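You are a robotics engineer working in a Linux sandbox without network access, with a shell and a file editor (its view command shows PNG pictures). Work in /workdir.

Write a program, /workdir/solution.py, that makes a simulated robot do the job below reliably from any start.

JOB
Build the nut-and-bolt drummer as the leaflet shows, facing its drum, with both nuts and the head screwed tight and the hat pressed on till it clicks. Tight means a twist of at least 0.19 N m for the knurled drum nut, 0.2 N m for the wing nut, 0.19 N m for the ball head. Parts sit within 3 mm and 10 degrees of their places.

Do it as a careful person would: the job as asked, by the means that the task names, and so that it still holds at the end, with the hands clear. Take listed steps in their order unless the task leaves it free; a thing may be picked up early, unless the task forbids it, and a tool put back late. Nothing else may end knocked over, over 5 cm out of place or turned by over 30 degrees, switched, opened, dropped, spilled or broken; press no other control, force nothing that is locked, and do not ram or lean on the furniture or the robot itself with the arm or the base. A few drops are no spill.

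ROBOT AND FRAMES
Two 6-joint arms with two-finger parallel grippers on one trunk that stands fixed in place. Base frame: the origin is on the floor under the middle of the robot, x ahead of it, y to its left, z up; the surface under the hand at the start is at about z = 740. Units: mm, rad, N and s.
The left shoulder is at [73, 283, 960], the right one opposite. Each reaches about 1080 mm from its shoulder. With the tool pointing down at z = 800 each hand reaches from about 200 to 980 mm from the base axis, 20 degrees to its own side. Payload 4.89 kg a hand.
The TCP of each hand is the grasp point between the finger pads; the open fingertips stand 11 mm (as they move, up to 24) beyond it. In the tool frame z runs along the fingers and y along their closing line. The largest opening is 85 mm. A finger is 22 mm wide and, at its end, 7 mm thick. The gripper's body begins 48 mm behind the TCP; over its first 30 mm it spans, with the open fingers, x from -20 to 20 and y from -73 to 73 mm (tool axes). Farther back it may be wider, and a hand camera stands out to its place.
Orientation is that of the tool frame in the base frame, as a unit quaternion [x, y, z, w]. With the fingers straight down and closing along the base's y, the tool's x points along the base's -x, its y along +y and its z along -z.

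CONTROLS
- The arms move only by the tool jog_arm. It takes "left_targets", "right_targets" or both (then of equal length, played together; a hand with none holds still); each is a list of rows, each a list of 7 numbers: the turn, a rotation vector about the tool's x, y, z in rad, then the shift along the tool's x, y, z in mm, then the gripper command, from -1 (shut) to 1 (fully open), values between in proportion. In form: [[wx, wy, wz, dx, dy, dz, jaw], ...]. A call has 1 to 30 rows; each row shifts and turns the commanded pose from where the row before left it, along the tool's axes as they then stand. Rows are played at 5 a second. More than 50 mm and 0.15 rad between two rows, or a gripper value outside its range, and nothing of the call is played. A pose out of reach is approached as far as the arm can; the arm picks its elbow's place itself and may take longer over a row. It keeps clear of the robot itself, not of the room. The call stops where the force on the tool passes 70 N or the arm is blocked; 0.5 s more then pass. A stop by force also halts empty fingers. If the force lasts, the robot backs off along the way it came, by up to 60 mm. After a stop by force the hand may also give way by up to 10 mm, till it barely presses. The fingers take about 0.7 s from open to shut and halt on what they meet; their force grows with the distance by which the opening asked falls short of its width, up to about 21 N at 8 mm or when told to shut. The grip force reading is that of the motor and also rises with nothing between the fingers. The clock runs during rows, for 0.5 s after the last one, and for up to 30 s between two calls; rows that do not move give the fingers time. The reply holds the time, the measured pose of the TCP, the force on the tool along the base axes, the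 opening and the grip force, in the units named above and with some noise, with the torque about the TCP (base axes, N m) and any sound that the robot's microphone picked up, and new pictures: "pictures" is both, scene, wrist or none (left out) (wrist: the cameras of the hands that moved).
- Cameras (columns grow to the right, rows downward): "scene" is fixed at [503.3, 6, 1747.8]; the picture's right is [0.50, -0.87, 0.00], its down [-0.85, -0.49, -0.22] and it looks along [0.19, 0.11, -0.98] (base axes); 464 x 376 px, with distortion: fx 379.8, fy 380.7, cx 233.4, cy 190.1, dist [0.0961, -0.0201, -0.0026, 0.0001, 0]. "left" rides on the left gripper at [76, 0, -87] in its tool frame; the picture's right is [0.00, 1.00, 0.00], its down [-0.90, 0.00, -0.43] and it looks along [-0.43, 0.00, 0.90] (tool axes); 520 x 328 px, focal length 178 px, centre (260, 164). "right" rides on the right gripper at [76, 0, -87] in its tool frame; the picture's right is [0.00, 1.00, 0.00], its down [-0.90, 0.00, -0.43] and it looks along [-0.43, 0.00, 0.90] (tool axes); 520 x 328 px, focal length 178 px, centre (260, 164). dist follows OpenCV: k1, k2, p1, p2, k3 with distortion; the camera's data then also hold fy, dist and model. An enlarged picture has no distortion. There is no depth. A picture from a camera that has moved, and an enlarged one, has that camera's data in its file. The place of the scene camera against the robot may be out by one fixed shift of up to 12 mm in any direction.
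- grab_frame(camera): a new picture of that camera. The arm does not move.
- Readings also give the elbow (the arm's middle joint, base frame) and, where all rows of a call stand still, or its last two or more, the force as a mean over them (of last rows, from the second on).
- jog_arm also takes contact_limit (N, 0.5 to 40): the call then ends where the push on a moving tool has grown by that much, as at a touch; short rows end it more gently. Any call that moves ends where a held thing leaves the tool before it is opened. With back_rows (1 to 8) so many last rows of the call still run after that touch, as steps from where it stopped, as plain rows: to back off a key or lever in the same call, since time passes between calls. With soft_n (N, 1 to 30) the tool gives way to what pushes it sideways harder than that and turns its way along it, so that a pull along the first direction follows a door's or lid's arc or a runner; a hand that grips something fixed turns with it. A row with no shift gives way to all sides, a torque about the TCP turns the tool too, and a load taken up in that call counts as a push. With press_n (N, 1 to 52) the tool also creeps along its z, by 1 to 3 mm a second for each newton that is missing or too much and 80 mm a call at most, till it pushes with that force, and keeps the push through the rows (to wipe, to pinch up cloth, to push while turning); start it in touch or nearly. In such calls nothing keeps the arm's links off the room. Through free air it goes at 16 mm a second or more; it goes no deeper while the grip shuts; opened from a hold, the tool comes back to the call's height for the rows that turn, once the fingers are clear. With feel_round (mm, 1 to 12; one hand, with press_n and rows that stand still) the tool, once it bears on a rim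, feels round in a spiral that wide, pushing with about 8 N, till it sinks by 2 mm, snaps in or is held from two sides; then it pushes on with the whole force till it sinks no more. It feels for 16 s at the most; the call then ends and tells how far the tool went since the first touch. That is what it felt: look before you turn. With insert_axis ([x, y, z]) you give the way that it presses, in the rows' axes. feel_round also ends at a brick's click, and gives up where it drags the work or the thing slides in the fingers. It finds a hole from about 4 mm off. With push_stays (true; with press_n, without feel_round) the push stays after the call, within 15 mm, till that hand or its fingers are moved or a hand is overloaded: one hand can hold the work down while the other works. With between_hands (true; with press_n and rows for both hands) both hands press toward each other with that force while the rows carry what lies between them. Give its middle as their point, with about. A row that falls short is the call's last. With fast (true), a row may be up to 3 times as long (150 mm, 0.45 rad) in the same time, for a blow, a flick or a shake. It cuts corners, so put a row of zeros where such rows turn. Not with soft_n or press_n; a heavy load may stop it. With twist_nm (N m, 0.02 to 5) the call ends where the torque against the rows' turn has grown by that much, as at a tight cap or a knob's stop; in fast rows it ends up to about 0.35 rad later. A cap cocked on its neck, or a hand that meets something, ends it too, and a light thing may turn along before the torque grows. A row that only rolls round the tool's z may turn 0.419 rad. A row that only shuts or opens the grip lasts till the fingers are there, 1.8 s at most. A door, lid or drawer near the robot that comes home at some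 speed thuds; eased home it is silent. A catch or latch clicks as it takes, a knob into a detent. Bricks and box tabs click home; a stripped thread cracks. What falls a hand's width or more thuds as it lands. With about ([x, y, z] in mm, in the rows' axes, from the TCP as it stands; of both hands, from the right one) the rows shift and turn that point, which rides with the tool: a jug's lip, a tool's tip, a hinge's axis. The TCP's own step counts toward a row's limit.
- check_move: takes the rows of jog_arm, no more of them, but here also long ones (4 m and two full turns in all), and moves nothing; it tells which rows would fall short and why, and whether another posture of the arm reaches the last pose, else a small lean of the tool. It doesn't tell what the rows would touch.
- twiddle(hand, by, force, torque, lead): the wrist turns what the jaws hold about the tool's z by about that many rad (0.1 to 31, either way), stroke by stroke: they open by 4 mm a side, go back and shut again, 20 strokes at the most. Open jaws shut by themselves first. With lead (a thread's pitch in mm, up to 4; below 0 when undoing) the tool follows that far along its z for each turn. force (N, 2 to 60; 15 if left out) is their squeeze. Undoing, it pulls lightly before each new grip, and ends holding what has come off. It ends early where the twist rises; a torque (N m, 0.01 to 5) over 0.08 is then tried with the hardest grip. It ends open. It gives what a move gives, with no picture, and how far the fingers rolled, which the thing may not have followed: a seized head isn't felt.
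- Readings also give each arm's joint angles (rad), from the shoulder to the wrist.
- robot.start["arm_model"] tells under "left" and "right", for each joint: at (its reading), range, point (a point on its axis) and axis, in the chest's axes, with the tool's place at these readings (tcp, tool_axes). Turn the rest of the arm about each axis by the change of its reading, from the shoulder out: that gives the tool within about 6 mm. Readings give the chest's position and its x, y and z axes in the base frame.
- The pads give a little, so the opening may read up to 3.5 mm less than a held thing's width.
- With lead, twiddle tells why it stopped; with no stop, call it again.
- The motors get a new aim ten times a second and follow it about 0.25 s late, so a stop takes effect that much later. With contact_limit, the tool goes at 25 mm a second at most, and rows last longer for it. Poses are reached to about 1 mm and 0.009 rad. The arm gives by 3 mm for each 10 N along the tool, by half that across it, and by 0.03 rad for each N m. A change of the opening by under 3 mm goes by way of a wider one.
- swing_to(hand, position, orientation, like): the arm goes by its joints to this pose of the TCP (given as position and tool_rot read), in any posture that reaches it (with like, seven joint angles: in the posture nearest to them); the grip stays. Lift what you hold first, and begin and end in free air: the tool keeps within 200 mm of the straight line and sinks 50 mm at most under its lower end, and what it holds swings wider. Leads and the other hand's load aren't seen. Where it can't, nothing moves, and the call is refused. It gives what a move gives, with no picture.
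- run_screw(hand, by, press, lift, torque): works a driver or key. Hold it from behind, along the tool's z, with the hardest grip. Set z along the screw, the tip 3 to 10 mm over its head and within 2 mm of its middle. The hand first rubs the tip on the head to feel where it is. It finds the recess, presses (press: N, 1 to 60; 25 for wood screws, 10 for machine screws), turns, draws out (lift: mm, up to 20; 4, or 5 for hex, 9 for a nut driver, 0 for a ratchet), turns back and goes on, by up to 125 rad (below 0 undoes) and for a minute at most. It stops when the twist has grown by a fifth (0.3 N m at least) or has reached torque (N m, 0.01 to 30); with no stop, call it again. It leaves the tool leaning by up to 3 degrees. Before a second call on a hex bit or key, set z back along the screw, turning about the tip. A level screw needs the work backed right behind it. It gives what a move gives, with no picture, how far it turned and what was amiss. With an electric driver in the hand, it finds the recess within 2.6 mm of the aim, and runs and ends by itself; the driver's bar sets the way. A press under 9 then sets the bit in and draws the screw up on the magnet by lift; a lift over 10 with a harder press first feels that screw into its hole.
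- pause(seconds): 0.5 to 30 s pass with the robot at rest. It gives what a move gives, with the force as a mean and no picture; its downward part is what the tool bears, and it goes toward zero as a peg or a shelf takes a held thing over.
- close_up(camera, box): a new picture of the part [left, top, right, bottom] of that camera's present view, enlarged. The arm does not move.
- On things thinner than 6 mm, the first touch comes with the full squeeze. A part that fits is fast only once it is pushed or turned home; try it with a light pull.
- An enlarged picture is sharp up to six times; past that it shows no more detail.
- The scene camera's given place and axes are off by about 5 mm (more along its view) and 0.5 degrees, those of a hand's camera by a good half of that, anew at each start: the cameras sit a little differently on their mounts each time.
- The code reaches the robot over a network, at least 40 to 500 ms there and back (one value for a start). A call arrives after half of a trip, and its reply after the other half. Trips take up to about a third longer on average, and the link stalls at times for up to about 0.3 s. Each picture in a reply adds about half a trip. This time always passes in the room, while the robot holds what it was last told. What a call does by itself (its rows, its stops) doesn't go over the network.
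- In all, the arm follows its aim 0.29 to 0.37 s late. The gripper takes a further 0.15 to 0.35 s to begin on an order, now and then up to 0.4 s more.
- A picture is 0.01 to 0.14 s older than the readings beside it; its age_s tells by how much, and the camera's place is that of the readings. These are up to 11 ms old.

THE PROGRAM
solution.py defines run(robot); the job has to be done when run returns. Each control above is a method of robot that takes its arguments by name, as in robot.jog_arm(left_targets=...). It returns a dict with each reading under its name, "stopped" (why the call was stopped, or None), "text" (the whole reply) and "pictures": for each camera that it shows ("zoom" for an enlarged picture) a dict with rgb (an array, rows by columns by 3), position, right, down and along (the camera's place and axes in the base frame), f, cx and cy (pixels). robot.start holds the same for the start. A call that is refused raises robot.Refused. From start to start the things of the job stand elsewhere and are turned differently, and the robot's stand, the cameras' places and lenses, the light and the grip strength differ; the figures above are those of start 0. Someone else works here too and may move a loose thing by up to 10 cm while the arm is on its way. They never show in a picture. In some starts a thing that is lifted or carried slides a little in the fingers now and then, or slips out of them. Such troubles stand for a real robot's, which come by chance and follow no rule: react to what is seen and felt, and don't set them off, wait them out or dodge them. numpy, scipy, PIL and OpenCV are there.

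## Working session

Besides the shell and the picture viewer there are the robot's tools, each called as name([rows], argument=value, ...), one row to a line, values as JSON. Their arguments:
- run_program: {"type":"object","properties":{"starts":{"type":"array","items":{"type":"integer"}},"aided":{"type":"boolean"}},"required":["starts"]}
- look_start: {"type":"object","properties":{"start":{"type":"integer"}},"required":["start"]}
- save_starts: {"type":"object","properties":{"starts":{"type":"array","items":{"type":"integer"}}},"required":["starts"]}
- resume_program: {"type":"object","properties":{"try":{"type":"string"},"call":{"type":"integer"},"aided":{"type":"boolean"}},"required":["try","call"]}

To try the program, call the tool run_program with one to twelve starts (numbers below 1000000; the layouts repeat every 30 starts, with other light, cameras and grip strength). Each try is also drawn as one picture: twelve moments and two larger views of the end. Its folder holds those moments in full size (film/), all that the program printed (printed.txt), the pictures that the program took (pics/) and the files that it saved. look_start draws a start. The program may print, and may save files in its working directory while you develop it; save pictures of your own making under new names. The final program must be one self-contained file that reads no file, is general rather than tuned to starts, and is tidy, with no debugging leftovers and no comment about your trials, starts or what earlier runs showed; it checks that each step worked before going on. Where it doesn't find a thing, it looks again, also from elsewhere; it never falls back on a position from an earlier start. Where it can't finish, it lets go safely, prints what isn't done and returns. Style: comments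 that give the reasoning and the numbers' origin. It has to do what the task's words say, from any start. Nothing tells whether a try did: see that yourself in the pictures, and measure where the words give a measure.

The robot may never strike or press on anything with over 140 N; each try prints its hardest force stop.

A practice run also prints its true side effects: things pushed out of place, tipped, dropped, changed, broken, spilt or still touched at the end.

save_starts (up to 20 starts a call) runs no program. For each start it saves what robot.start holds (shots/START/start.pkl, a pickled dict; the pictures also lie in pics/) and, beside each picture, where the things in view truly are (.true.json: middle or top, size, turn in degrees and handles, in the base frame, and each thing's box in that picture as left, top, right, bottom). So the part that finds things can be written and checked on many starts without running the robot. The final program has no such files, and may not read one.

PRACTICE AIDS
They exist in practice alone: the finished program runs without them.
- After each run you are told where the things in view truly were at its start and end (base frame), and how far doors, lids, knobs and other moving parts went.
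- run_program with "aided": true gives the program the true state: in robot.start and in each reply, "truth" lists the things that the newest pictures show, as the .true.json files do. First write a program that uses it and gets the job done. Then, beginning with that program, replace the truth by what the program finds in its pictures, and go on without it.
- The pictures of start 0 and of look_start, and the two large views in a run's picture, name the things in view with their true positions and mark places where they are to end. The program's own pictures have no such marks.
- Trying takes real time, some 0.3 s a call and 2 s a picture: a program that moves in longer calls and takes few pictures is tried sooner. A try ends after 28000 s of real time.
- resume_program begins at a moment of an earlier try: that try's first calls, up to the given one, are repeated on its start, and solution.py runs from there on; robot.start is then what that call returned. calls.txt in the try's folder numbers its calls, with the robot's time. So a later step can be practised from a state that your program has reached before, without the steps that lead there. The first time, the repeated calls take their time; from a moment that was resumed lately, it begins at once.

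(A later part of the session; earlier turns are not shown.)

```bash
cd /workdir && cat src/a_geometry.py src/b_shape.py src/c_parts.py
```

```text
import itertools
from contextlib import suppress
from dataclasses import dataclass
from functools import cached_property, lru_cache, reduce
from typing import NamedTuple

import cv2
import numpy as np
from scipy.ndimage import map_coordinates
from scipy.sparse import csr_matrix
from scipy.spatial import ConvexHull, KDTree
from scipy.spatial.transform import Rotation

# ----------------------------------------------------------------------------
# Rigid motions. A pose is a 4 x 4 matrix; lengths are in mm, angles in rad.
# ----------------------------------------------------------------------------

X, Y, Z = np.eye(3)
DEG = np.pi / 180


def unit(v):
    v = np.asarray(v, float)
    return v / (np.linalg.norm(v, axis=-1, keepdims=True) + 1e-12)


def dot(a, b):
    return np.einsum("...i,...i->...", a, b)


def pose(rotation=np.eye(3), position=(0, 0, 0)):
    T = np.eye(4)
    T[:3, :3], T[:3, 3] = rotation, position
    return T


def shift(v):
    return pose(position=v)


def turn(rotvec):
    return pose(cv2.Rodrigues(np.asarray(rotvec, float))[0])


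def inverse(T):
    return pose(T[:3, :3].T, -T[:3, :3].T @ T[:3, 3])


def apply(T, points):
    return np.asarray(points) @ T[:3, :3].T + T[:3, 3]


def rotvec_of(T):
    return Rotation.from_matrix(T[:3, :3]).as_rotvec()


def turn_about(point, rotvec):
    return shift(point) @ turn(rotvec) @ shift(-np.asarray(point))


def angle(a, b):
    return np.arccos(np.clip(dot(unit(a), unit(b)), -1, 1))


def square_to(v):
    """Some unit vector at right angles to v."""
    return unit(np.cross(v, X if abs(unit(v)[0]) < 0.8 else Y))


def swing(a, b):
    """The rotation vector of the shortest turn from direction a to direction b."""
    axis = np.cross(unit(a), unit(b))
    return angle(a, b) * (unit(axis) if np.linalg.norm(axis) > 1e-9 else square_to(a))


def heading(azimuth, tilt=np.pi / 2):
    """The unit vector that leans from the vertical by tilt toward azimuth."""
    return np.array([np.cos(azimuth) * np.sin(tilt), np.sin(azimuth) * np.sin(tilt), np.cos(tilt)])


def sphere_points(n):
    """n directions spread evenly (a Fibonacci spiral)."""
    k = np.arange(n) + 0.5
    return heading(k * np.pi * (3 - 5 ** 0.5), np.arccos(1 - 2 * k / n)).T


def lattice(*axes):
    return np.stack(np.meshgrid(*axes, indexing="ij"), -1).reshape(-1, len(axes))


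# ----------------------------------------------------------------------------
# Shapes: solids that know which of their edges a camera sees.
# ----------------------------------------------------------------------------

def polygon_depth(points, polygon):
    """How far 2-D points lie inside a polygon (below 0: outside)."""
    nearest = np.full(len(points), np.inf)
    inside = np.zeros(len(points), bool)
    for a, b in zip(polygon, np.roll(polygon, -1, 0)):
        d, e = points - a, b - a
        t = np.clip(d @ e / (e @ e + 1e-12), 0, 1)
        nearest = np.minimum(nearest, np.hypot(*(d - t[:, None] * e).T))
        if e[1]:
            inside ^= ((d[:, 1] < 0) != (d[:, 1] < e[1])) & (d[:, 0] < d[:, 1] * e[0] / e[1])
    return np.where(inside, nearest, -nearest)


def regular(n, across_flats):
    """A regular polygon with a flat facing +x."""
    return heading((np.arange(n) + 0.5) * 2 * np.pi / n, np.full(n, np.pi / 2))[:2].T \
        * across_flats / 2 / np.cos(np.pi / n)


def rectangle(x0, x1, y0, y1):
    return np.array([(x0, y0), (x1, y0), (x1, y1), (x0, y1)], float)


class Shape:
    """A union of simple solids, less its bores.

    Sharp edges are kept as sample points. Round surfaces are kept as rings
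    and balls, since their outline depends on where the camera is.
    """

    def __init__(self, spacing=1.0, voxel=0.5):
        self.spacing, self.voxel = spacing, voxel
        self.weight = 1.0                   # how much the edges that are added next count
        self.creases = np.zeros((0, 7))     # point, tangent, length
        self.rings = np.zeros((0, 9))       # centre, axis, radius, flare, length
        self.balls = []                     # centre, half axes, lowest z, highest z
        self.solids, self.bores = [], []    # depth functions
        self.extremes = []

    def _samples(self, length):
        n = max(1, round(self.weight * length / self.spacing))
        return (np.arange(n)[:, None] + 0.5) / n, self.weight * length / n

    @staticmethod
    def _grown(table, t, *columns):
        return np.vstack([table, np.hstack([c + 0 * t for c in columns])])

    def line(self, a, b):
        a, b = np.array(a, float), np.array(b, float)
        t, step = self._samples(np.linalg.norm(b - a))
        self.creases = self._grown(self.creases, t, a + t * (b - a), unit(b - a), step)
        return self

    def circle(self, centre, radius):
        t, step = self._samples(2 * np.pi * radius)
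        out = np.cos(2 * np.pi * t) * X + np.sin(2 * np.pi * t) * Y
        self.creases = self._grown(self.creases, t, centre + radius * out, np.cross(Z, out), step)
        return self

    def cone(self, a, b, ra, rb):
        length = np.linalg.norm(b - a)
        t, step = self._samples(np.hypot(length, rb - ra))
        self.rings = self._grown(self.rings, t, a + t * (b - a), unit(b - a),
                                 ra + t * (rb - ra), (rb - ra) / length, step)

    def lathe(self, profile, at=(0, 0)):
        """A solid turned about a vertical axis; profile lists (radius, z) from the bottom up."""
        foot = np.array([*at, 0.0])
        path = np.array([(0, profile[0][1]), *profile, (0, profile[-1][1])], float)
        for before, here, after in zip(path, path[1:], path[2:]):
            if angle(here - before, after - here) > 35 * DEG:
                self.circle(foot + here[1] * Z, here[0])
            if after[1] > here[1]:
                self.cone(foot + here[1] * Z, foot + after[1] * Z, here[0], after[0])
        section = np.vstack([path[1:-1], path[-2:0:-1] * (-1, 1)])
        self.solids.append(lambda p: polygon_depth(
            np.c_[np.hypot(*(p - foot)[:, :2].T), p[:, 2]], section))
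        self.extremes += [foot + (r, r, z) for r, z in section]
        return self

    def prism(self, polygon, z0, z1, frame=np.eye(4), bore=False):
        """A polygon drawn out along the z of frame; as a bore it is cut out instead."""
        polygon = np.array(polygon, float)
        for a, b in zip(polygon, np.roll(polygon, -1, 0)):
            low, high, low_next, high_next = apply(frame, [(*a, z0), (*a, z1), (*b, z0), (*b, z1)])
            self.line(low, low_next).line(high, high_next)
            if not bore:
                self.line(low, high)
                self.extremes += [low, high]

        def depth(p):
            p = apply(inverse(frame), p)
            along = np.minimum(p[:, 2] - z0, z1 - p[:, 2]) + (5 if bore else 0)
            return np.minimum(polygon_depth(p[:, :2], polygon), along)
        (self.bores if bore else self.solids).append(depth)
        return self

    def drill(self, diameter, z0, z1):
        """A round hole along z, right through."""
        self.bores.append(lambda p: diameter / 2 - np.hypot(p[:, 0], p[:, 1]))
        return self.circle(z0 * Z, diameter / 2).circle(z1 * Z, diameter / 2)

    def wire(self, path, radius):
        path = np.array(path, float)
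        for a, b in zip(path, path[1:]):
            self.cone(a, b, radius, radius)

            def depth(p, a=a, e=b - a):
                t = np.clip((p - a) @ e / (e @ e), 0, 1)
                return radius - np.linalg.norm(p - a - t[:, None] * e, axis=1)
            self.solids.append(depth)
        self.extremes += [path.min(0) - radius, path.max(0) + radius]
        return self

    def ball(self, centre, half_axes, z0=-np.inf, z1=np.inf):
        """A ball or an egg, cut off flat below z0 and above z1."""
        centre, half_axes = np.array(centre, float), np.ones(3) * half_axes
        self.balls.append((centre, half_axes, z0, z1))
        self.solids.append(lambda p: np.minimum(
            (1 - np.linalg.norm((p - centre) / half_axes, axis=1)) * half_axes.min(),
            np.minimum(p[:, 2] - z0, z1 - p[:, 2])))
        self.extremes += [centre - half_axes, centre + half_axes]
        return self

    def depth(self, points):
        """How far points lie inside the material."""
        depth = np.full(len(points), -np.inf)
        for solid in self.solids:
            depth = np.maximum(depth, solid(points))
        for bore in self.bores:
            depth = np.minimum(depth, -bore(points))
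        return depth

    @cached_property
    def grid(self):
        """The corner and the depths of a voxel grid with an empty border."""
        low = np.min(self.extremes, 0) - 2 * self.voxel
        axes = [np.arange(a, b + 3 * self.voxel, self.voxel)
                for a, b in zip(low, np.max(self.extremes, 0))]
        return low, self.depth(lattice(*axes)).reshape([len(a) for a in axes]).astype(np.float32)

    @cached_property
    def skin(self):
        """Points all over the surface."""
        low, depth = self.grid
        return low + self.voxel * np.argwhere((depth > -0.3 * self.voxel) & (depth < 0.7 * self.voxel))

    @cached_property
    def middle(self):
        """The middle of the bounding box."""
        return (self.skin.min(0) + self.skin.max(0)) / 2

    @cached_property
    def centroid(self):
        low, depth = self.grid
        return low + self.voxel * np.argwhere(depth > 0).mean(0)

    @cached_property
    def radius(self):
        return np.linalg.norm(self.skin - self.middle, axis=1).max()

    @cached_property
    def corners(self):
        """The corners of the convex hull."""
        return self.skin[ConvexHull(self.skin).vertices]

    def hides(self, points, eye):
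        """Whether material lies between each point and the eye (all in the shape's frame)."""
        low, depth = self.grid
        size = np.array(depth.shape)
        start = ((points - low) / self.voxel + 0.5).astype(np.float32)
        way = (unit(eye - points) + 1e-6).astype(np.float32)
        # Only the stretch of each ray inside the grid is walked.
        a, b = (0.1 - start) / way, (size.astype(np.float32) - 0.1 - start) / way
        enter, leave = np.maximum(np.minimum(a, b).max(1), 0), np.maximum(a, b).min(1)
        crosses = enter < leave
        steps = np.linspace(0, 1, 48, dtype=np.float32) ** 1.4
        t = enter[crosses, None] + (leave - enter)[crosses, None] * steps
        i, j, k = ((start[crosses, c, None] + way[crosses, c, None] * t).astype(np.int32)
                   for c in range(3))
        hidden = np.zeros(len(points), bool)
        # A ray that only grazes the surface, as at an outline, is not stopped.
        hidden[crosses] = depth.take((i * size[1] + j) * size[2] + k, mode="clip").max(1) \
            > 0.75 * self.voxel
        return hidden

    def all_edges(self, eye):
        """Rows of (point, tangent, length) for creases and outlines, hidden ones too."""
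        rows = [self.creases]
        centre, axis = self.rings[:, :3], self.rings[:, 3:6]
        radius, flare, length = self.rings[:, 6:].T
        height = dot(eye - centre, axis)
        toward = eye - centre - height[:, None] * axis
        # A cone's outline is where its surface normal is square to the line of sight.
        cos = (radius + flare * height) / (np.linalg.norm(toward, axis=1) + 1e-9)
        toward = unit(toward)
        aside = np.cross(axis, toward) * np.sqrt(np.clip(1 - cos ** 2, 0, 1))[:, None]
        for sign in (1, -1):
            out = toward * cos[:, None] + sign * aside
            rows.append(np.c_[centre + radius[:, None] * out, unit(axis + flare[:, None] * out),
                              length][abs(cos) < 1])
        for centre, half_axes, z0, z1 in self.balls:
            e = (eye - centre) / half_axes
            t, step = self._samples(2 * np.pi * half_axes.mean())
            u = square_to(e)
            v = np.cross(unit(e), u)
            cos, sin = np.cos(2 * np.pi * t), np.sin(2 * np.pi * t)
            p = centre + half_axes * (e / (e @ e) + (cos * u + sin * v) * np.sqrt(1 - 1 / (e @ e)))
            rows.append(np.c_[p, unit(half_axes * (cos * v - sin * u)), step + 0 * t]
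                        [(p[:, 2] > z0) & (p[:, 2] < z1)])
        return np.vstack(rows)

    def edges(self, eye):
        """The rows of the edges that the eye sees."""
        rows = self.all_edges(eye)
        rows = rows[~self.hides(rows[:, :3], eye)]
        # An edge just round the corner lies too shallow for the voxels; interpolation finds it.
        low, depth = self.grid
        ahead = rows[:, :3] + 2 * self.voxel * unit(eye - rows[:, :3])
        return rows[map_coordinates(depth, (ahead - low).T / self.voxel, order=1) < 0.1 * self.voxel]



# ----------------------------------------------------------------------------
# The kit. Sizes were measured by fitting these shapes to close-ups. Each part's
# z runs up its bore from its underside; its x is the way the drummer faces.
# ----------------------------------------------------------------------------

FIGURE, DRUM, CYMBAL = (-55.0, 106.0), (12.0, 54.0), (60.0, 87.0)   # posts: x on the base, height
PLATE, SHOULDER = 8.0, 96.4     # tops of the base plate and of the figure post's square stretch
HEAD_PEG = (FIGURE[0], 129.4)   # the hat's post, once the head is on
LEAFLET_LEAN = shift(5 * Z) @ turn(-Y * 60 * DEG)
MAT = (245.0, 600.0, 11.0)
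PEGS = [(-70, 245, 9, 36), (20, 255, 9, 38), (0, 135, 5, 12), (75, 90, 3, 8),   # x, y, radius, height
        (10, -150, 3, 15), (-70, -235, 7, 12), (15, -235, 7, 14)]


def plate(shape):
    return shape.prism(rectangle(-79.7, 79.7, -35.8, 35.8), 0, 7.6)


def base_shape():
    shape = Shape(1.0, 1.0).prism(regular(4, 7.9) + (FIGURE[0], 0), 7.6, SHOULDER)
    for (x, top), foot in ((FIGURE, SHOULDER), (DRUM, 7.6), (CYMBAL, 7.6)):
        shape.lathe([(2.95, foot), (2.95, top - 1.76), (2.0, top)], (x, 0))
    shape.weight = 0.25     # the plate's edges are rounded, so they are less exact
    return plate(shape)


def solid():
    return Shape(1.0, 0.7)


def hub():
    """The hex nut with the square hole that the legs and the arms are fixed to."""
    return solid().prism(regular(6, 21.4), 0, 12.05).prism(regular(4, 8.7), 0, 12.05, bore=True)


def leg_shape():
    shape = hub()
    for side in np.array([(1, 1, 1), (1, -1, 1)]):
        shape.wire(side * [(8, 4.57, 6.75), (29.78, 15.21, 6.5), (30.22, 17.06, -22)], 2.64)
        shape.ball(side * (34.68, 17.98, -22.89), (7.26, 4.53, 2.95))
    return shape


def arm_shape():
    shape = hub()
    for *limb, hand, tip in ([(1.9, 10, 6.9), (13.9, 24.2, -2.9), (32.8, 19.2, -8.2), (56, 17.7, -26.1)],
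                             [(1.9, -10, 6.9), (12.1, -23.8, -3.2), (31.6, -19, -11), (55.1, -16.1, -29.1)]):
        shape.wire([*limb, hand], 2.26).ball(hand, 3.8).wire([hand, tip], 1.15)
    return shape


def spring_shape():
    t = np.linspace(0, 1, 109)      # nine coils of twelve straight bits each
    helix = 8.13 * heading(18 * np.pi * t, np.pi / 2 + 0 * t).T + np.outer(1.84 + 34.4 * t, Z)
    shape = solid().wire(helix[:13], 1.84).wire(helix[-13:], 1.84)
    # The inner coils all look alike, so the ends and the outline must decide the pose.
    shape.weight = 1.5
    shape.cone(3 * Z, 35 * Z, 9.8, 9.8)
    shape.weight = 0.2
    return shape.wire(helix[12:-12], 1.84)


def wing_shape():
    shape = solid().lathe([(6.46, 0), (6.46, 9.84)]).drill(6.5, 0, 9.84)
    wing = np.array([(6, 1.0), (12.69, 6.04), (16.25, 14.05), (13.34, 18.11), (6, 10.7)])
    for side in (1, -1):
        shape.prism(wing * (side, 1), -1.31, 1.31, turn(X * np.pi / 2))
    return shape


def head_shape():
    return solid().lathe([(6.93, 0), (6.93, 6)]).circle(3.05 * Z, 6.93).circle(0 * Z, 3.15) \
        .ball(14.55 * Z, 13.43, 0, 25.5).circle(25.5 * Z, 7.77).lathe([(2.95, 22), (2.95, 30.8), (2.2, 31.4)])


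def hat_shape():
    return solid().lathe([(15.98, 0), (15.98, 1.53)]).prism(regular(6, 18.18), 1.53, 8.19) \
        .lathe([(9.5, 8.2), (8.69, 11.5), (5, 13.3), (0.5, 14)]).circle(0 * Z, 3.2)


def knurled_shape():
    shape = solid().lathe([(7.1, 0), (7.1, 5), (12.1, 5), (12.1, 13.93)]).drill(6.45, 0, 13.93)
    shape.weight = 0.4      # the ridges only show where they catch the light
    for ridge in regular(24, 24.3):
        shape.line((*ridge, 5), (*ridge, 13.93))
    return shape


def stool_shape():
    return solid().prism(regular(6, 23.8), 0, 28).drill(11.9, 0, 28)


def drum_shape():
    return solid().lathe([(20.96, 0), (20.96, 35.9), (19.3, 35.9), (19.3, 3)]).drill(7, 0, 3)


def skin_shape():
    return solid().lathe([(22, 0), (22, 3)]).drill(7, 0, 3)


def tube_shape():
    return solid().lathe([(6, 0), (6, 70)]).drill(7, 0, 70)


def cymbal_shape():
    return solid().lathe([(24, 0.5), (8, 3.4), (5.5, 4.7)]).drill(7, 3.7, 4.7)


def mat_shape():
    """The mat, from the middle of its top, with its fixed wooden pegs."""
    shape = Shape(4.0, 2.0).prism(rectangle(-MAT[0] / 2, MAT[0] / 2, -MAT[1] / 2, MAT[1] / 2), -MAT[2], 0)
    for x, y, radius, height in PEGS:
        shape.lathe([(radius, 0), (radius, height)], (x, y))
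    return shape


def leaflet_shape():
    """An A3 board that leans back, from the table under the middle of its lower edge."""
    shape = Shape(6.0, 4.0).prism(rectangle(0, 297, -210, 210), -1, 0, LEAFLET_LEAN)
    shape.weight = 0        # the room under it has no edges, but is out of sight
    return shape.prism([(0, -8), (148, -8), (148, 260), (0, 3)], -209, 209, turn(X * np.pi / 2))


class Pinch(NamedTuple):
    """A place where the pads can meet a part."""

    frame: np.ndarray   # its y is the closing line, and the pads touch along its z
    width: float
    length: float       # of the line of touch
    shaky: float = 0.0  # a cost, where the part could twist out
    skew: float = 0.0   # how far each pad's line of touch lies to one side of the closing line


def waist(width, z0, z1, azimuths=range(0, 180, 15), x=0.0, **flaws):
    """Pinches across the bore, where the pads touch the part from z0 up to z1."""
    return [Pinch(shift((x, 0, (z0 + z1) / 2)) @ turn(Z * (a - 90) * DEG), width, z1 - z0, **flaws) for a in azimuths]


def ends(height, diameter):
    """The pinch along the bore, for a part that lies too close beside something."""
    return [Pinch(shift(Z * height / 2) @ turn(X * np.pi / 2), height, diameter, 0.5)]


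FLATS = (0, 60, 120)


@dataclass(eq=False)
class Part:
    name: str
    shape: Shape
    post: tuple
    seat: float                 # height of its underside over the mat once it is in place
    pinches: list
    fold: int = 0               # how often it looks the same in a full turn (0: round)
    yaws: tuple = tuple(range(0, 360, 15))      # the ways it may face once it is in place
    reversible: bool = False    # both ends are alike
    mouth: float = 0.0          # height of the bore's lower end over its underside
    twist: float = 0.0          # N m that make it tight, if it is screwed on
    snaps: bool = False         # it is pressed on till it clicks

    @cached_property
    def stencils(self):
        return Stencils(self.shape, self.fold)

    @cached_property
    def cloud(self):
        """About 1500 points of its surface."""
        return self.shape.skin[::len(self.shape.skin) // 1500 + 1]

    @property
    def reach(self):
        """How far it goes down its post."""
        return self.post[1] - self.seat - self.mouth

    def middle(self, T):
        return apply(T, self.shape.middle)

    def righted(self, T):
        """The same pose, with a reversible part's higher or nearer end named its top."""
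        return T @ turn_about(self.shape.middle, X * np.pi) if self.reversible and T[2, 2] < 0.3 * T[0, 2] else T


def kit():
    """The parts in the order of the leaflet's steps 2 to 13."""
    round_the_ball = [Pinch(shift(14.55 * Z) @ turn(Z * a * DEG) @ turn(X * 25 * DEG), 26.9, 0, 0.3)
                      for a in range(0, 360, 30)]
    # Lying, the wing nut leans by 16 degrees onto one wing, whose tip the pads must reach.
    wing_tips = waist(32.5, 14, 14, [0]) + waist(32, 14, 14, [-16, 16], shaky=0.5, skew=4.5)
    return [
        Part("copper drum", drum_shape(), DRUM, 8, waist(42, 0, 36) + ends(36, 40)),
        Part("drum skin", skin_shape(), DRUM, 44, waist(44, 0, 3), reversible=True),
        Part("knurled drum nut", knurled_shape(), DRUM, 47, waist(24.4, 5, 14) + ends(14, 14), twist=0.19),
        Part("cymbal tube", tube_shape(), CYMBAL, 8, waist(12, 0, 70) + ends(70, 12), reversible=True),
        Part("cymbal", cymbal_shape(), CYMBAL, 75, waist(48, 0, 1), mouth=3),
        Part("wing nut", wing_shape(), CYMBAL, 80, waist(13, 0, 9.8, [90]) + wing_tips + ends(17, 13),
             fold=2, twist=0.2),
        Part("long stool nut", stool_shape(), FIGURE, 8, waist(23.8, 0, 28, FLATS) + ends(28, 23)
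             + waist(27.5, 0, 28, (30, 90, 150), shaky=0.5), fold=6, yaws=tuple(range(0, 360, 60)), reversible=True),
        Part("leg piece", leg_shape(), FIGURE, 36, waist(21.4, 0, 12, FLATS) + waist(24.7, 0, 12, [90]),
             fold=1, yaws=(0,)),
        Part("body spring", spring_shape(), FIGURE, 48, waist(20, 2, 36) + ends(38, 16), fold=1, reversible=True),
        Part("arm piece", arm_shape(), FIGURE, 86, waist(21.4, 0, 12, FLATS) + waist(52.9, -3, -3, [89], x=13, shaky=1),
             fold=1, yaws=(0,)),
        Part("ball head", head_shape(), FIGURE, 98, waist(26.9, 14.55, 14.55) + round_the_ball + ends(31.4, 4),
             twist=0.19),
        Part("hat", hat_shape(), HEAD_PEG, 123.5, waist(18.6, 1.5, 8.2, FLATS) + waist(32, 0, 1.5),
             fold=6, yaws=tuple(range(0, 360, 60)), snaps=True)]
```

```bash
cd /workdir && cat src/d_vision.py src/d_z_search.py
```

```text
# ----------------------------------------------------------------------------
# Fitting shapes to pictures. The steel mirrors whatever it lies on, so its
# colour tells little; its edges, seen from several sides, fix its pose.
# ----------------------------------------------------------------------------

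# Mixes relative changes of R, G and B into brightness and two colour contrasts.
# Colour counts more, because shadows change the brightness alone.
CONTRASTS = np.array([[1 / 3, 1.2, 0], [1 / 3, -1.2, 0.9], [1 / 3, 0, -0.9]], np.float32)
DARK = 20.0     # grey levels added before dividing, so that grain in the dark is no edge


class View:
    """A picture with the pose of its camera and the things known to block its sight."""

    def __init__(self, picture, bias, correction, blockers):
        self.rgb = np.asarray(picture["rgb"], np.float32)
        axes = np.column_stack([picture[k] for k in ("right", "down", "along")])
        self.given = pose(Rotation.from_matrix(axes).as_matrix(), picture["position"] - bias)
        self.camera = self.given @ correction
        self.f = picture["f"]
        self.centre = np.array([picture["cx"], picture["cy"]]) - 0.5    # to array indices
        self.size = np.array(self.rgb.shape[1::-1])
        self.blockers = list(blockers)      # (shape, pose)
        self._blurred = {}

    @property
    def eye(self):
        return self.camera[:3, 3]

    def blurred(self, sigma):
        sigma = max(0.8, round(sigma * 2) / 2)
        if sigma not in self._blurred:
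            self._blurred[sigma] = cv2.GaussianBlur(self.rgb, (0, 0), sigma)
        return self._blurred[sigma]

    def project(self, points):
        """Pixels and depths of points."""
        q = (points - self.eye) @ self.camera[:3, :3]
        depth = np.maximum(q[..., 2], 1e-3)
        return self.centre + self.f * q[..., :2] / depth[..., None], depth

    def ground(self, pixels, z):
        """Where the rays through pixels meet the level z."""
        rays = np.c_[(pixels - self.centre) / self.f, np.ones(len(pixels))] @ self.camera[:3, :3].T
        return self.eye + rays * ((z - self.eye[2]) / np.minimum(rays[:, 2:], -1e-3))

    def shows(self, points):
        pixels, _ = self.project(points)
        shown = ((pixels > 2) & (pixels < self.size - 3)).all(1)
        for shape, T in self.blockers:
            back = inverse(T)
            shown[shown] = ~shape.hides(apply(back, points[shown]), apply(back, self.eye))
        return shown

    def trace(self, points, tangents, lengths):
        """For edge samples: pixel, normal in the picture, mm per pixel, length as seen."""
        pixels, depth = self.project(points)
        along = (self.project(points + 0.01 * tangents)[0] - pixels) * 100
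        scale = depth / self.f
        seen = lengths * np.linalg.norm(along, axis=-1) * scale
        return pixels, unit(along)[..., ::-1] * (1, -1), scale, seen

    def outline(self, shape, T):
        """The edge points of the shape at pose T that this view shows, and their trace."""
        rows = shape.edges(apply(inverse(T), self.eye))
        points = apply(T, rows[:, :3])
        shown = self.shows(points)
        return points[shown], *self.trace(points[shown], rows[shown, 3:6] @ T[:3, :3].T, rows[shown, 6])

    def contrast(self, pixels, normals, offsets, sigma):
        """The height of the step in the picture, as a share, at offsets along the normals."""
        step = offsets[1] - offsets[0]
        wider = np.r_[offsets[0] - step, offsets, offsets[-1] + step]
        where = (pixels[:, None] + normals[:, None] * wider[:, None]).astype(np.float32)
        colours = cv2.remap(self.blurred(sigma), where, None, cv2.INTER_LINEAR,
                            borderMode=cv2.BORDER_REPLICATE)
        slope = (colours[:, 2:] - colours[:, :-2]) / (colours.mean(1, keepdims=True) + DARK) @ CONTRASTS
        # A step blurred by s pixels has the slope 1 / (2.5 s); the lens adds about 1 pixel.
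        return np.sqrt(dot(slope, slope)) * (2.5 * np.hypot(sigma, 1) / (2 * step))

    def peaks(self, pixels, normals, offsets, sigma):
        """The step heights along the normals, and the trust that an edge lies at each offset."""
        height = self.contrast(pixels, normals, offsets, sigma)
        # Sharpening leaves a faint echo beside a strong edge; that is no edge.
        peak = (height >= cv2.dilate(height, np.ones((1, 3)))) & (height > 0.5 * cv2.dilate(height, np.ones((1, 9))))
        peak[:, [0, -1]] = False
        return height, peak * height ** 2 / (height ** 2 + np.float32(0.15 ** 2))

    def nearest_edges(self, pixels, normals, reach):
        """For each sample the way (pixels) to the likeliest edge in reach, and the trust in it."""
        step = max(0.7, reach / 8)
        half = max(4, int(round(reach / step)))
        offsets = np.arange(-half, half + 1) * step
        height, trust = self.peaks(pixels, normals, offsets, min(0.8 * step, 3))
        best = np.argmax(trust * np.exp(-0.5 * (offsets / (0.6 * half * step)) ** 2), 1).clip(1)
        row = np.arange(len(best))
        left, mid, right = (height[row, best + k] for k in (-1, 0, 1))
        between = 0.5 * (left - right) / np.minimum(left - 2 * mid + right, -1e-6)
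        return offsets[best] + step * np.clip(between, -0.5, 0.5), trust[row, best]

    def across(self, pixels, normals):
        """The directions in space that move edge points along their normals in the picture."""
        return np.c_[normals, -dot(normals, pixels - self.centre) / self.f] @ self.camera[:3, :3].T

    def misfit(self, shape, T, reach):
        """Edge points, the direction and way (mm) each should move, its length and its trust."""
        points, pixels, normals, scale, seen = self.outline(shape, T)
        if not len(points):
            return points, points, seen, seen, seen
        reach = max(reach, 2.5 * scale.mean())
        way, trust = self.nearest_edges(pixels, normals, reach / scale.mean())
        way = way * scale
        return points, self.across(pixels, normals), way, seen, trust / (1 + (way / (0.3 * reach)) ** 2)


def support(shape, T, views):
    """The share of the shape's edges that the views bear out: over 0.3 if right, 0.1 by chance."""
    seen, trust = np.hstack([view.misfit(shape, T, 0.8)[3:] for view in views])
    return seen @ trust / (seen.sum() + 10)


def moved(T, centre, twist):
    """The pose T after a turn about centre and a shift."""
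    return shift(twist[3:]) @ turn_about(centre, twist[:3]) @ T


def fit(shape, T, views, reaches=(1.2, 0.9, 0.7, 0.6), prior=None):
    """Move the shape from pose T until its edges lie on the nearest ones in the views.

    Each round looks for edges within its reach (mm). A prior (pose, 6 x 6
    stiffness for turn and shift of the middle) pulls toward that pose.
    """
    damping = np.diag([0.3 * shape.radius ** 2] * 3 + [1.0] * 3) * 0.3
    for reach in reaches:
        middle = apply(T, shape.middle)
        A, b = damping.copy(), np.zeros(6)
        for view in views:
            points, across, way, seen, trust = view.misfit(shape, T, reach)
            J = np.c_[np.cross(points - middle, across), across]
            A += J.T * (seen * trust) @ J
            b += J.T * (seen * trust) @ way
        if prior is not None:
            wanted, stiffness = prior
            A += stiffness
            b += stiffness @ np.r_[rotvec_of(wanted @ inverse(T)), apply(wanted, shape.middle) - middle]
        T = moved(T, middle, np.linalg.solve(A, b))
    return T


def stiffness(turns, shifts):
    """The prior for a pose that is known to within these turns and shifts along the base axes."""
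    return np.diag(0.3 / np.r_[turns * np.ones(3), shifts * np.ones(3)] ** 2)


STANDING = stiffness(np.array([0.005, 0.005, 5]) * DEG, np.array([10, 10, 0.01]))   # it can only slide
ON_A_POST = stiffness(np.array([3, 3, 10]) * DEG, np.array([0.7, 0.7, 3]))


def fit_camera(shape, T, views, correction, reaches):
    """As fit(), but the camera's seat on its mount is an unknown as well."""
    for reach in reaches:
        A, b = np.diag([2e4, 2e4, 100, .1, .1, .1] + [3e3] * 3 + [.1] * 3), np.zeros(12)    # damping
        for view in views:
            view.camera = view.given @ correction
            points, across, way, seen, trust = view.misfit(shape, T, reach)
            axes = view.camera[:3, :3]
            J = np.c_[np.cross(points - T[:3, 3], across), across,
                      -np.cross(points - view.eye, across) @ axes, -across @ axes]
            A += J.T * (seen * trust) @ J
            b += J.T * (seen * trust) @ way
        step = np.linalg.solve(A, b)
        T, correction = moved(T, T[:3, 3], step[:6]), correction @ shift(step[9:]) @ turn(step[6:9])
    return T, correction


def shake(shape, T, views, reach):
    """Find the best pose within about reach mm of T by random trials that narrow down.

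    Gleams and shadows run beside the true edges, and fit() alone would cling to them.
    """
    middle, step = apply(T, shape.middle), 0.08 * reach
    offsets = np.arange(-25, 26) * step
    rates, trusts = [], []
    for view in views:
        points, pixels, normals, scale, seen = view.outline(shape, T)
        if len(points):
            across = view.across(pixels, normals) * (scale.mean() / scale)[:, None]
            rates.append(np.c_[np.cross(points - middle, across), across])
            trusts.append(view.peaks(pixels, normals, offsets / scale.mean(), 0.6 * step / scale.mean())[1]
                          * seen[:, None].astype(np.float32))
    if not rates:
        return T
    rates, trusts = np.vstack(rates), np.vstack(trusts)
    every = len(rates) // 500 + 1
    rates, trusts = rates[::every], trusts[::every]
    # Trials are drawn so that the edges move about equally far whichever way the pose does.
    stiff = rates.T @ rates / len(rates) + 0.03 * np.diag([0.3 * shape.radius ** 2] * 3 + [1.0] * 3)
    spread = np.linalg.inv(np.linalg.cholesky(stiff))
    random, best = np.random.default_rng(0), np.zeros((1, 6))
    starts = np.arange(len(rates), dtype=np.int32) * len(offsets)
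    for size in 0.3 * reach * 0.72 ** np.arange(8):
        smooth = cv2.GaussianBlur(trusts, (0, 1), max(0.9, 0.6 * size / step))
        trials = np.vstack([best, random.choice(best, 300) + size * random.normal(size=(300, 6)) @ spread])
        cells = ((trials / step).astype(np.float32) @ rates.T.astype(np.float32) + 25.5).clip(0, 50)
        best = trials[np.argsort(-smooth.take(starts + cells.astype(np.int32)).sum(1))[:8]]
    return moved(T, middle, best[0])


SLOPES = 8      # edge directions told apart in the coarse searches


def slope_of(tangents):
    return np.rint(np.arctan2(tangents[..., 1], tangents[..., 0]) / np.pi * SLOPES).astype(int) % SLOPES


def edges_by_slope(rgb, spread):
    """For each direction (in array axes), how clearly such an edge runs within about spread pixels."""
    gx, gy = np.gradient(np.log(rgb + DARK) @ CONTRASTS, axis=(0, 1))
    strength = dot(gx, gx) + dot(gy, gy)
    maps = []
    for slope in np.arange(SLOPES) * np.pi / SLOPES:
        across = gy * np.float32(np.cos(slope)) - gx * np.float32(np.sin(slope))
        clear = (dot(across, across) / (strength + 1e-9)) ** 4 * strength / (strength + 0.05 ** 2)
        maps.append(cv2.GaussianBlur(cv2.dilate(clear, np.ones((spread + 1,) * 2)), (0, 0), 0.4 * spread))
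    # Where edges run every way, as on the spring or in print, any shape would match.
    return np.array(maps) - 0.7 * np.mean(maps, 0)


def slide(shape, T, view, reach, yaws, step=4.0):
    """Find a shape that stands as at T, but up to reach mm aside and turned by one of the yaws."""
    maps = edges_by_slope(view.blurred(0.8), 2)
    shifts = lattice(*[np.arange(-reach, reach + 1, step)] * 2, [0])
    found = []
    for yaw in yaws:
        turned = turn_about(T[:3, 3], Z * yaw) @ T
        points, _, normals, _, _ = view.outline(shape, turned)
        some = slice(None, None, len(points) // 150 + 1)
        pixels = np.rint(view.project(points[some] + shifts[:, None])[0].clip(0, view.size - 1)).astype(int)
        match = maps[slope_of(normals[some] * (1, -1)), pixels[..., 1], pixels[..., 0]].sum(1) \
            / (pixels.shape[1] + 1)
        found.append((match.max(), shift(shifts[match.argmax()]) @ turned))
    return max(found, key=lambda item: item[0])[1]


class Stencils:
    """A shape's edges from all sides and at all rolls, to find it in any pose without a guess.

    The stencils are coarse, as they only have to bring the shape within reach of fit().
    """

    TURNS = 30      # steps in a full turn
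    HALF = 14       # cells from the shape's middle to its farthest point
    SLACK = 12      # cells by which the middle may lie off the place that is searched
    POINTS = 64     # edge points in a stencil

    def __init__(self, shape, fold, distance=290):
        self.shape, self.cell = shape, shape.radius / (self.HALF - 0.6)
        self.step = 2 * np.pi / self.TURNS
        self.counts = np.array([self.TURNS // (fold or self.TURNS), self.TURNS // 2, self.TURNS])
        # Euler angles of the camera in the shape's frame: azimuth, polar angle, roll.
        self.cameras = Rotation.from_euler("ZYZ", (lattice(*map(range, self.counts)) + 0.5) * self.step)
        columns, width = [], 2 * self.HALF + 1
        for rolled in self.cameras.as_matrix().reshape(-1, self.TURNS, 3, 3):
            rows = shape.edges(shape.middle + distance * rolled[0, :, 2])
            length = np.cumsum(rows[:, 6] * np.linalg.norm(rows[:, 3:6] @ rolled[0, :, :2], axis=1))
            rows = rows[np.searchsorted(length, (np.arange(self.POINTS) + 0.5) / self.POINTS * length[-1])]
            points, tangents = (rows[:, :3] - shape.middle) @ rolled, rows[:, 3:6] @ rolled
            cells = np.rint(points[..., :2] / (1 - points[..., 2:] / distance) / self.cell) + self.HALF
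            columns.append(((slope_of(tangents) * width + cells[..., 0]) * width + cells[..., 1]).astype(np.int32))
        columns = np.concatenate(columns).ravel()
        self.matrix = csr_matrix((np.full(len(columns), 1 / self.POINTS, np.float32), columns,
                                  np.arange(0, len(columns) + 1, self.POINTS)),
                                 shape=(len(self.cameras), SLOPES * width ** 2))

    def edge_maps(self, view, frame, fine=4):
        """For each edge direction, how clearly such an edge runs near each cell of the frame's plane."""
        n = (2 * (self.HALF + self.SLACK) + 1) * fine
        ticks = (np.arange(n) - (n - 1) / 2) * self.cell / fine
        pixels, depth = view.project(apply(frame, lattice(ticks, ticks, [0])))
        patch = cv2.remap(view.blurred(0.8 * self.cell / fine * view.f / depth.mean()),
                          pixels.reshape(n, n, 2).astype(np.float32), None, cv2.INTER_LINEAR,
                          borderMode=cv2.BORDER_REPLICATE)
        return np.array([cv2.resize(edges, (n // fine,) * 2, interpolation=cv2.INTER_AREA)
                         for edges in edges_by_slope(patch, fine)])

    def guesses(self, views, place, floors, count):
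        """The likeliest poses near place, as (match, pose), no two of them alike.

        floors are the lowest and the highest level that the shape could rest on there.
        """
        offsets = lattice(*[np.arange(-self.SLACK, self.SLACK + 1.0)] * 3)
        offsets = offsets[np.linalg.norm(offsets, axis=1) <= self.SLACK]
        frames = [shift(place) @ turn(swing(Z, view.eye - place)) for view in views]
        matches, cells = [], []
        for view, frame in zip(views, frames):
            windows = np.lib.stride_tricks.sliding_window_view(
                self.edge_maps(view, frame), (2 * self.SLACK + 1,) * 2, (1, 2))
            match = self.matrix @ windows.reshape(self.matrix.shape[1], -1)
            # Each stencil in the first view stands for an orientation, and so for one in this view.
            angles = (self.cameras * Rotation.from_matrix((inverse(frames[0]) @ frame)[:3, :3])).as_euler("ZYZ")
            matches.append(match[np.ravel_multi_index((angles // self.step).astype(int).T, self.counts, "wrap")])
            cells.append((np.rint(offsets @ frame[:3, :2]).astype(int) + self.SLACK) @ (2 * self.SLACK + 1, 1))
        hopeful = np.argsort(-sum(match.max(1) for match in matches))[:300]
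        total = sum(match[hopeful][:, cell] for match, cell in zip(matches, cells)) / len(views)
        turns = frames[0][:3, :3] @ self.cameras[hopeful].inv().as_matrix()
        lowest = (turns[:, 2] @ (self.shape.corners - self.shape.middle).T).min(1)[:, None] \
            + place[2] + self.cell * offsets[:, 2]
        total -= 0.025 * (abs(lowest - lowest.clip(*floors)) - 1 - self.cell).clip(0, 4)
        found = []
        for k in np.argsort(-total.max(1)):
            T = pose(turns[k], place + self.cell * offsets[total[k].argmax()]) @ shift(-self.shape.middle)
            if not any(self.alike(T, other) for _, other in found):
                found.append((total[k].max(), T))
                if len(found) == count:
                    break
        return found

    def alike(self, a, b):
        change = inverse(a) @ b
        period = self.counts[0] * self.step
        spin = (np.arctan2(change[1, 0], change[0, 0]) + period / 2) % period - period / 2
        return max(angle(change[:3, 2], Z), abs(spin)) < 1.7 * self.step \
            and np.linalg.norm(apply(change, self.shape.middle) - self.shape.middle) < 3 * self.cell
```

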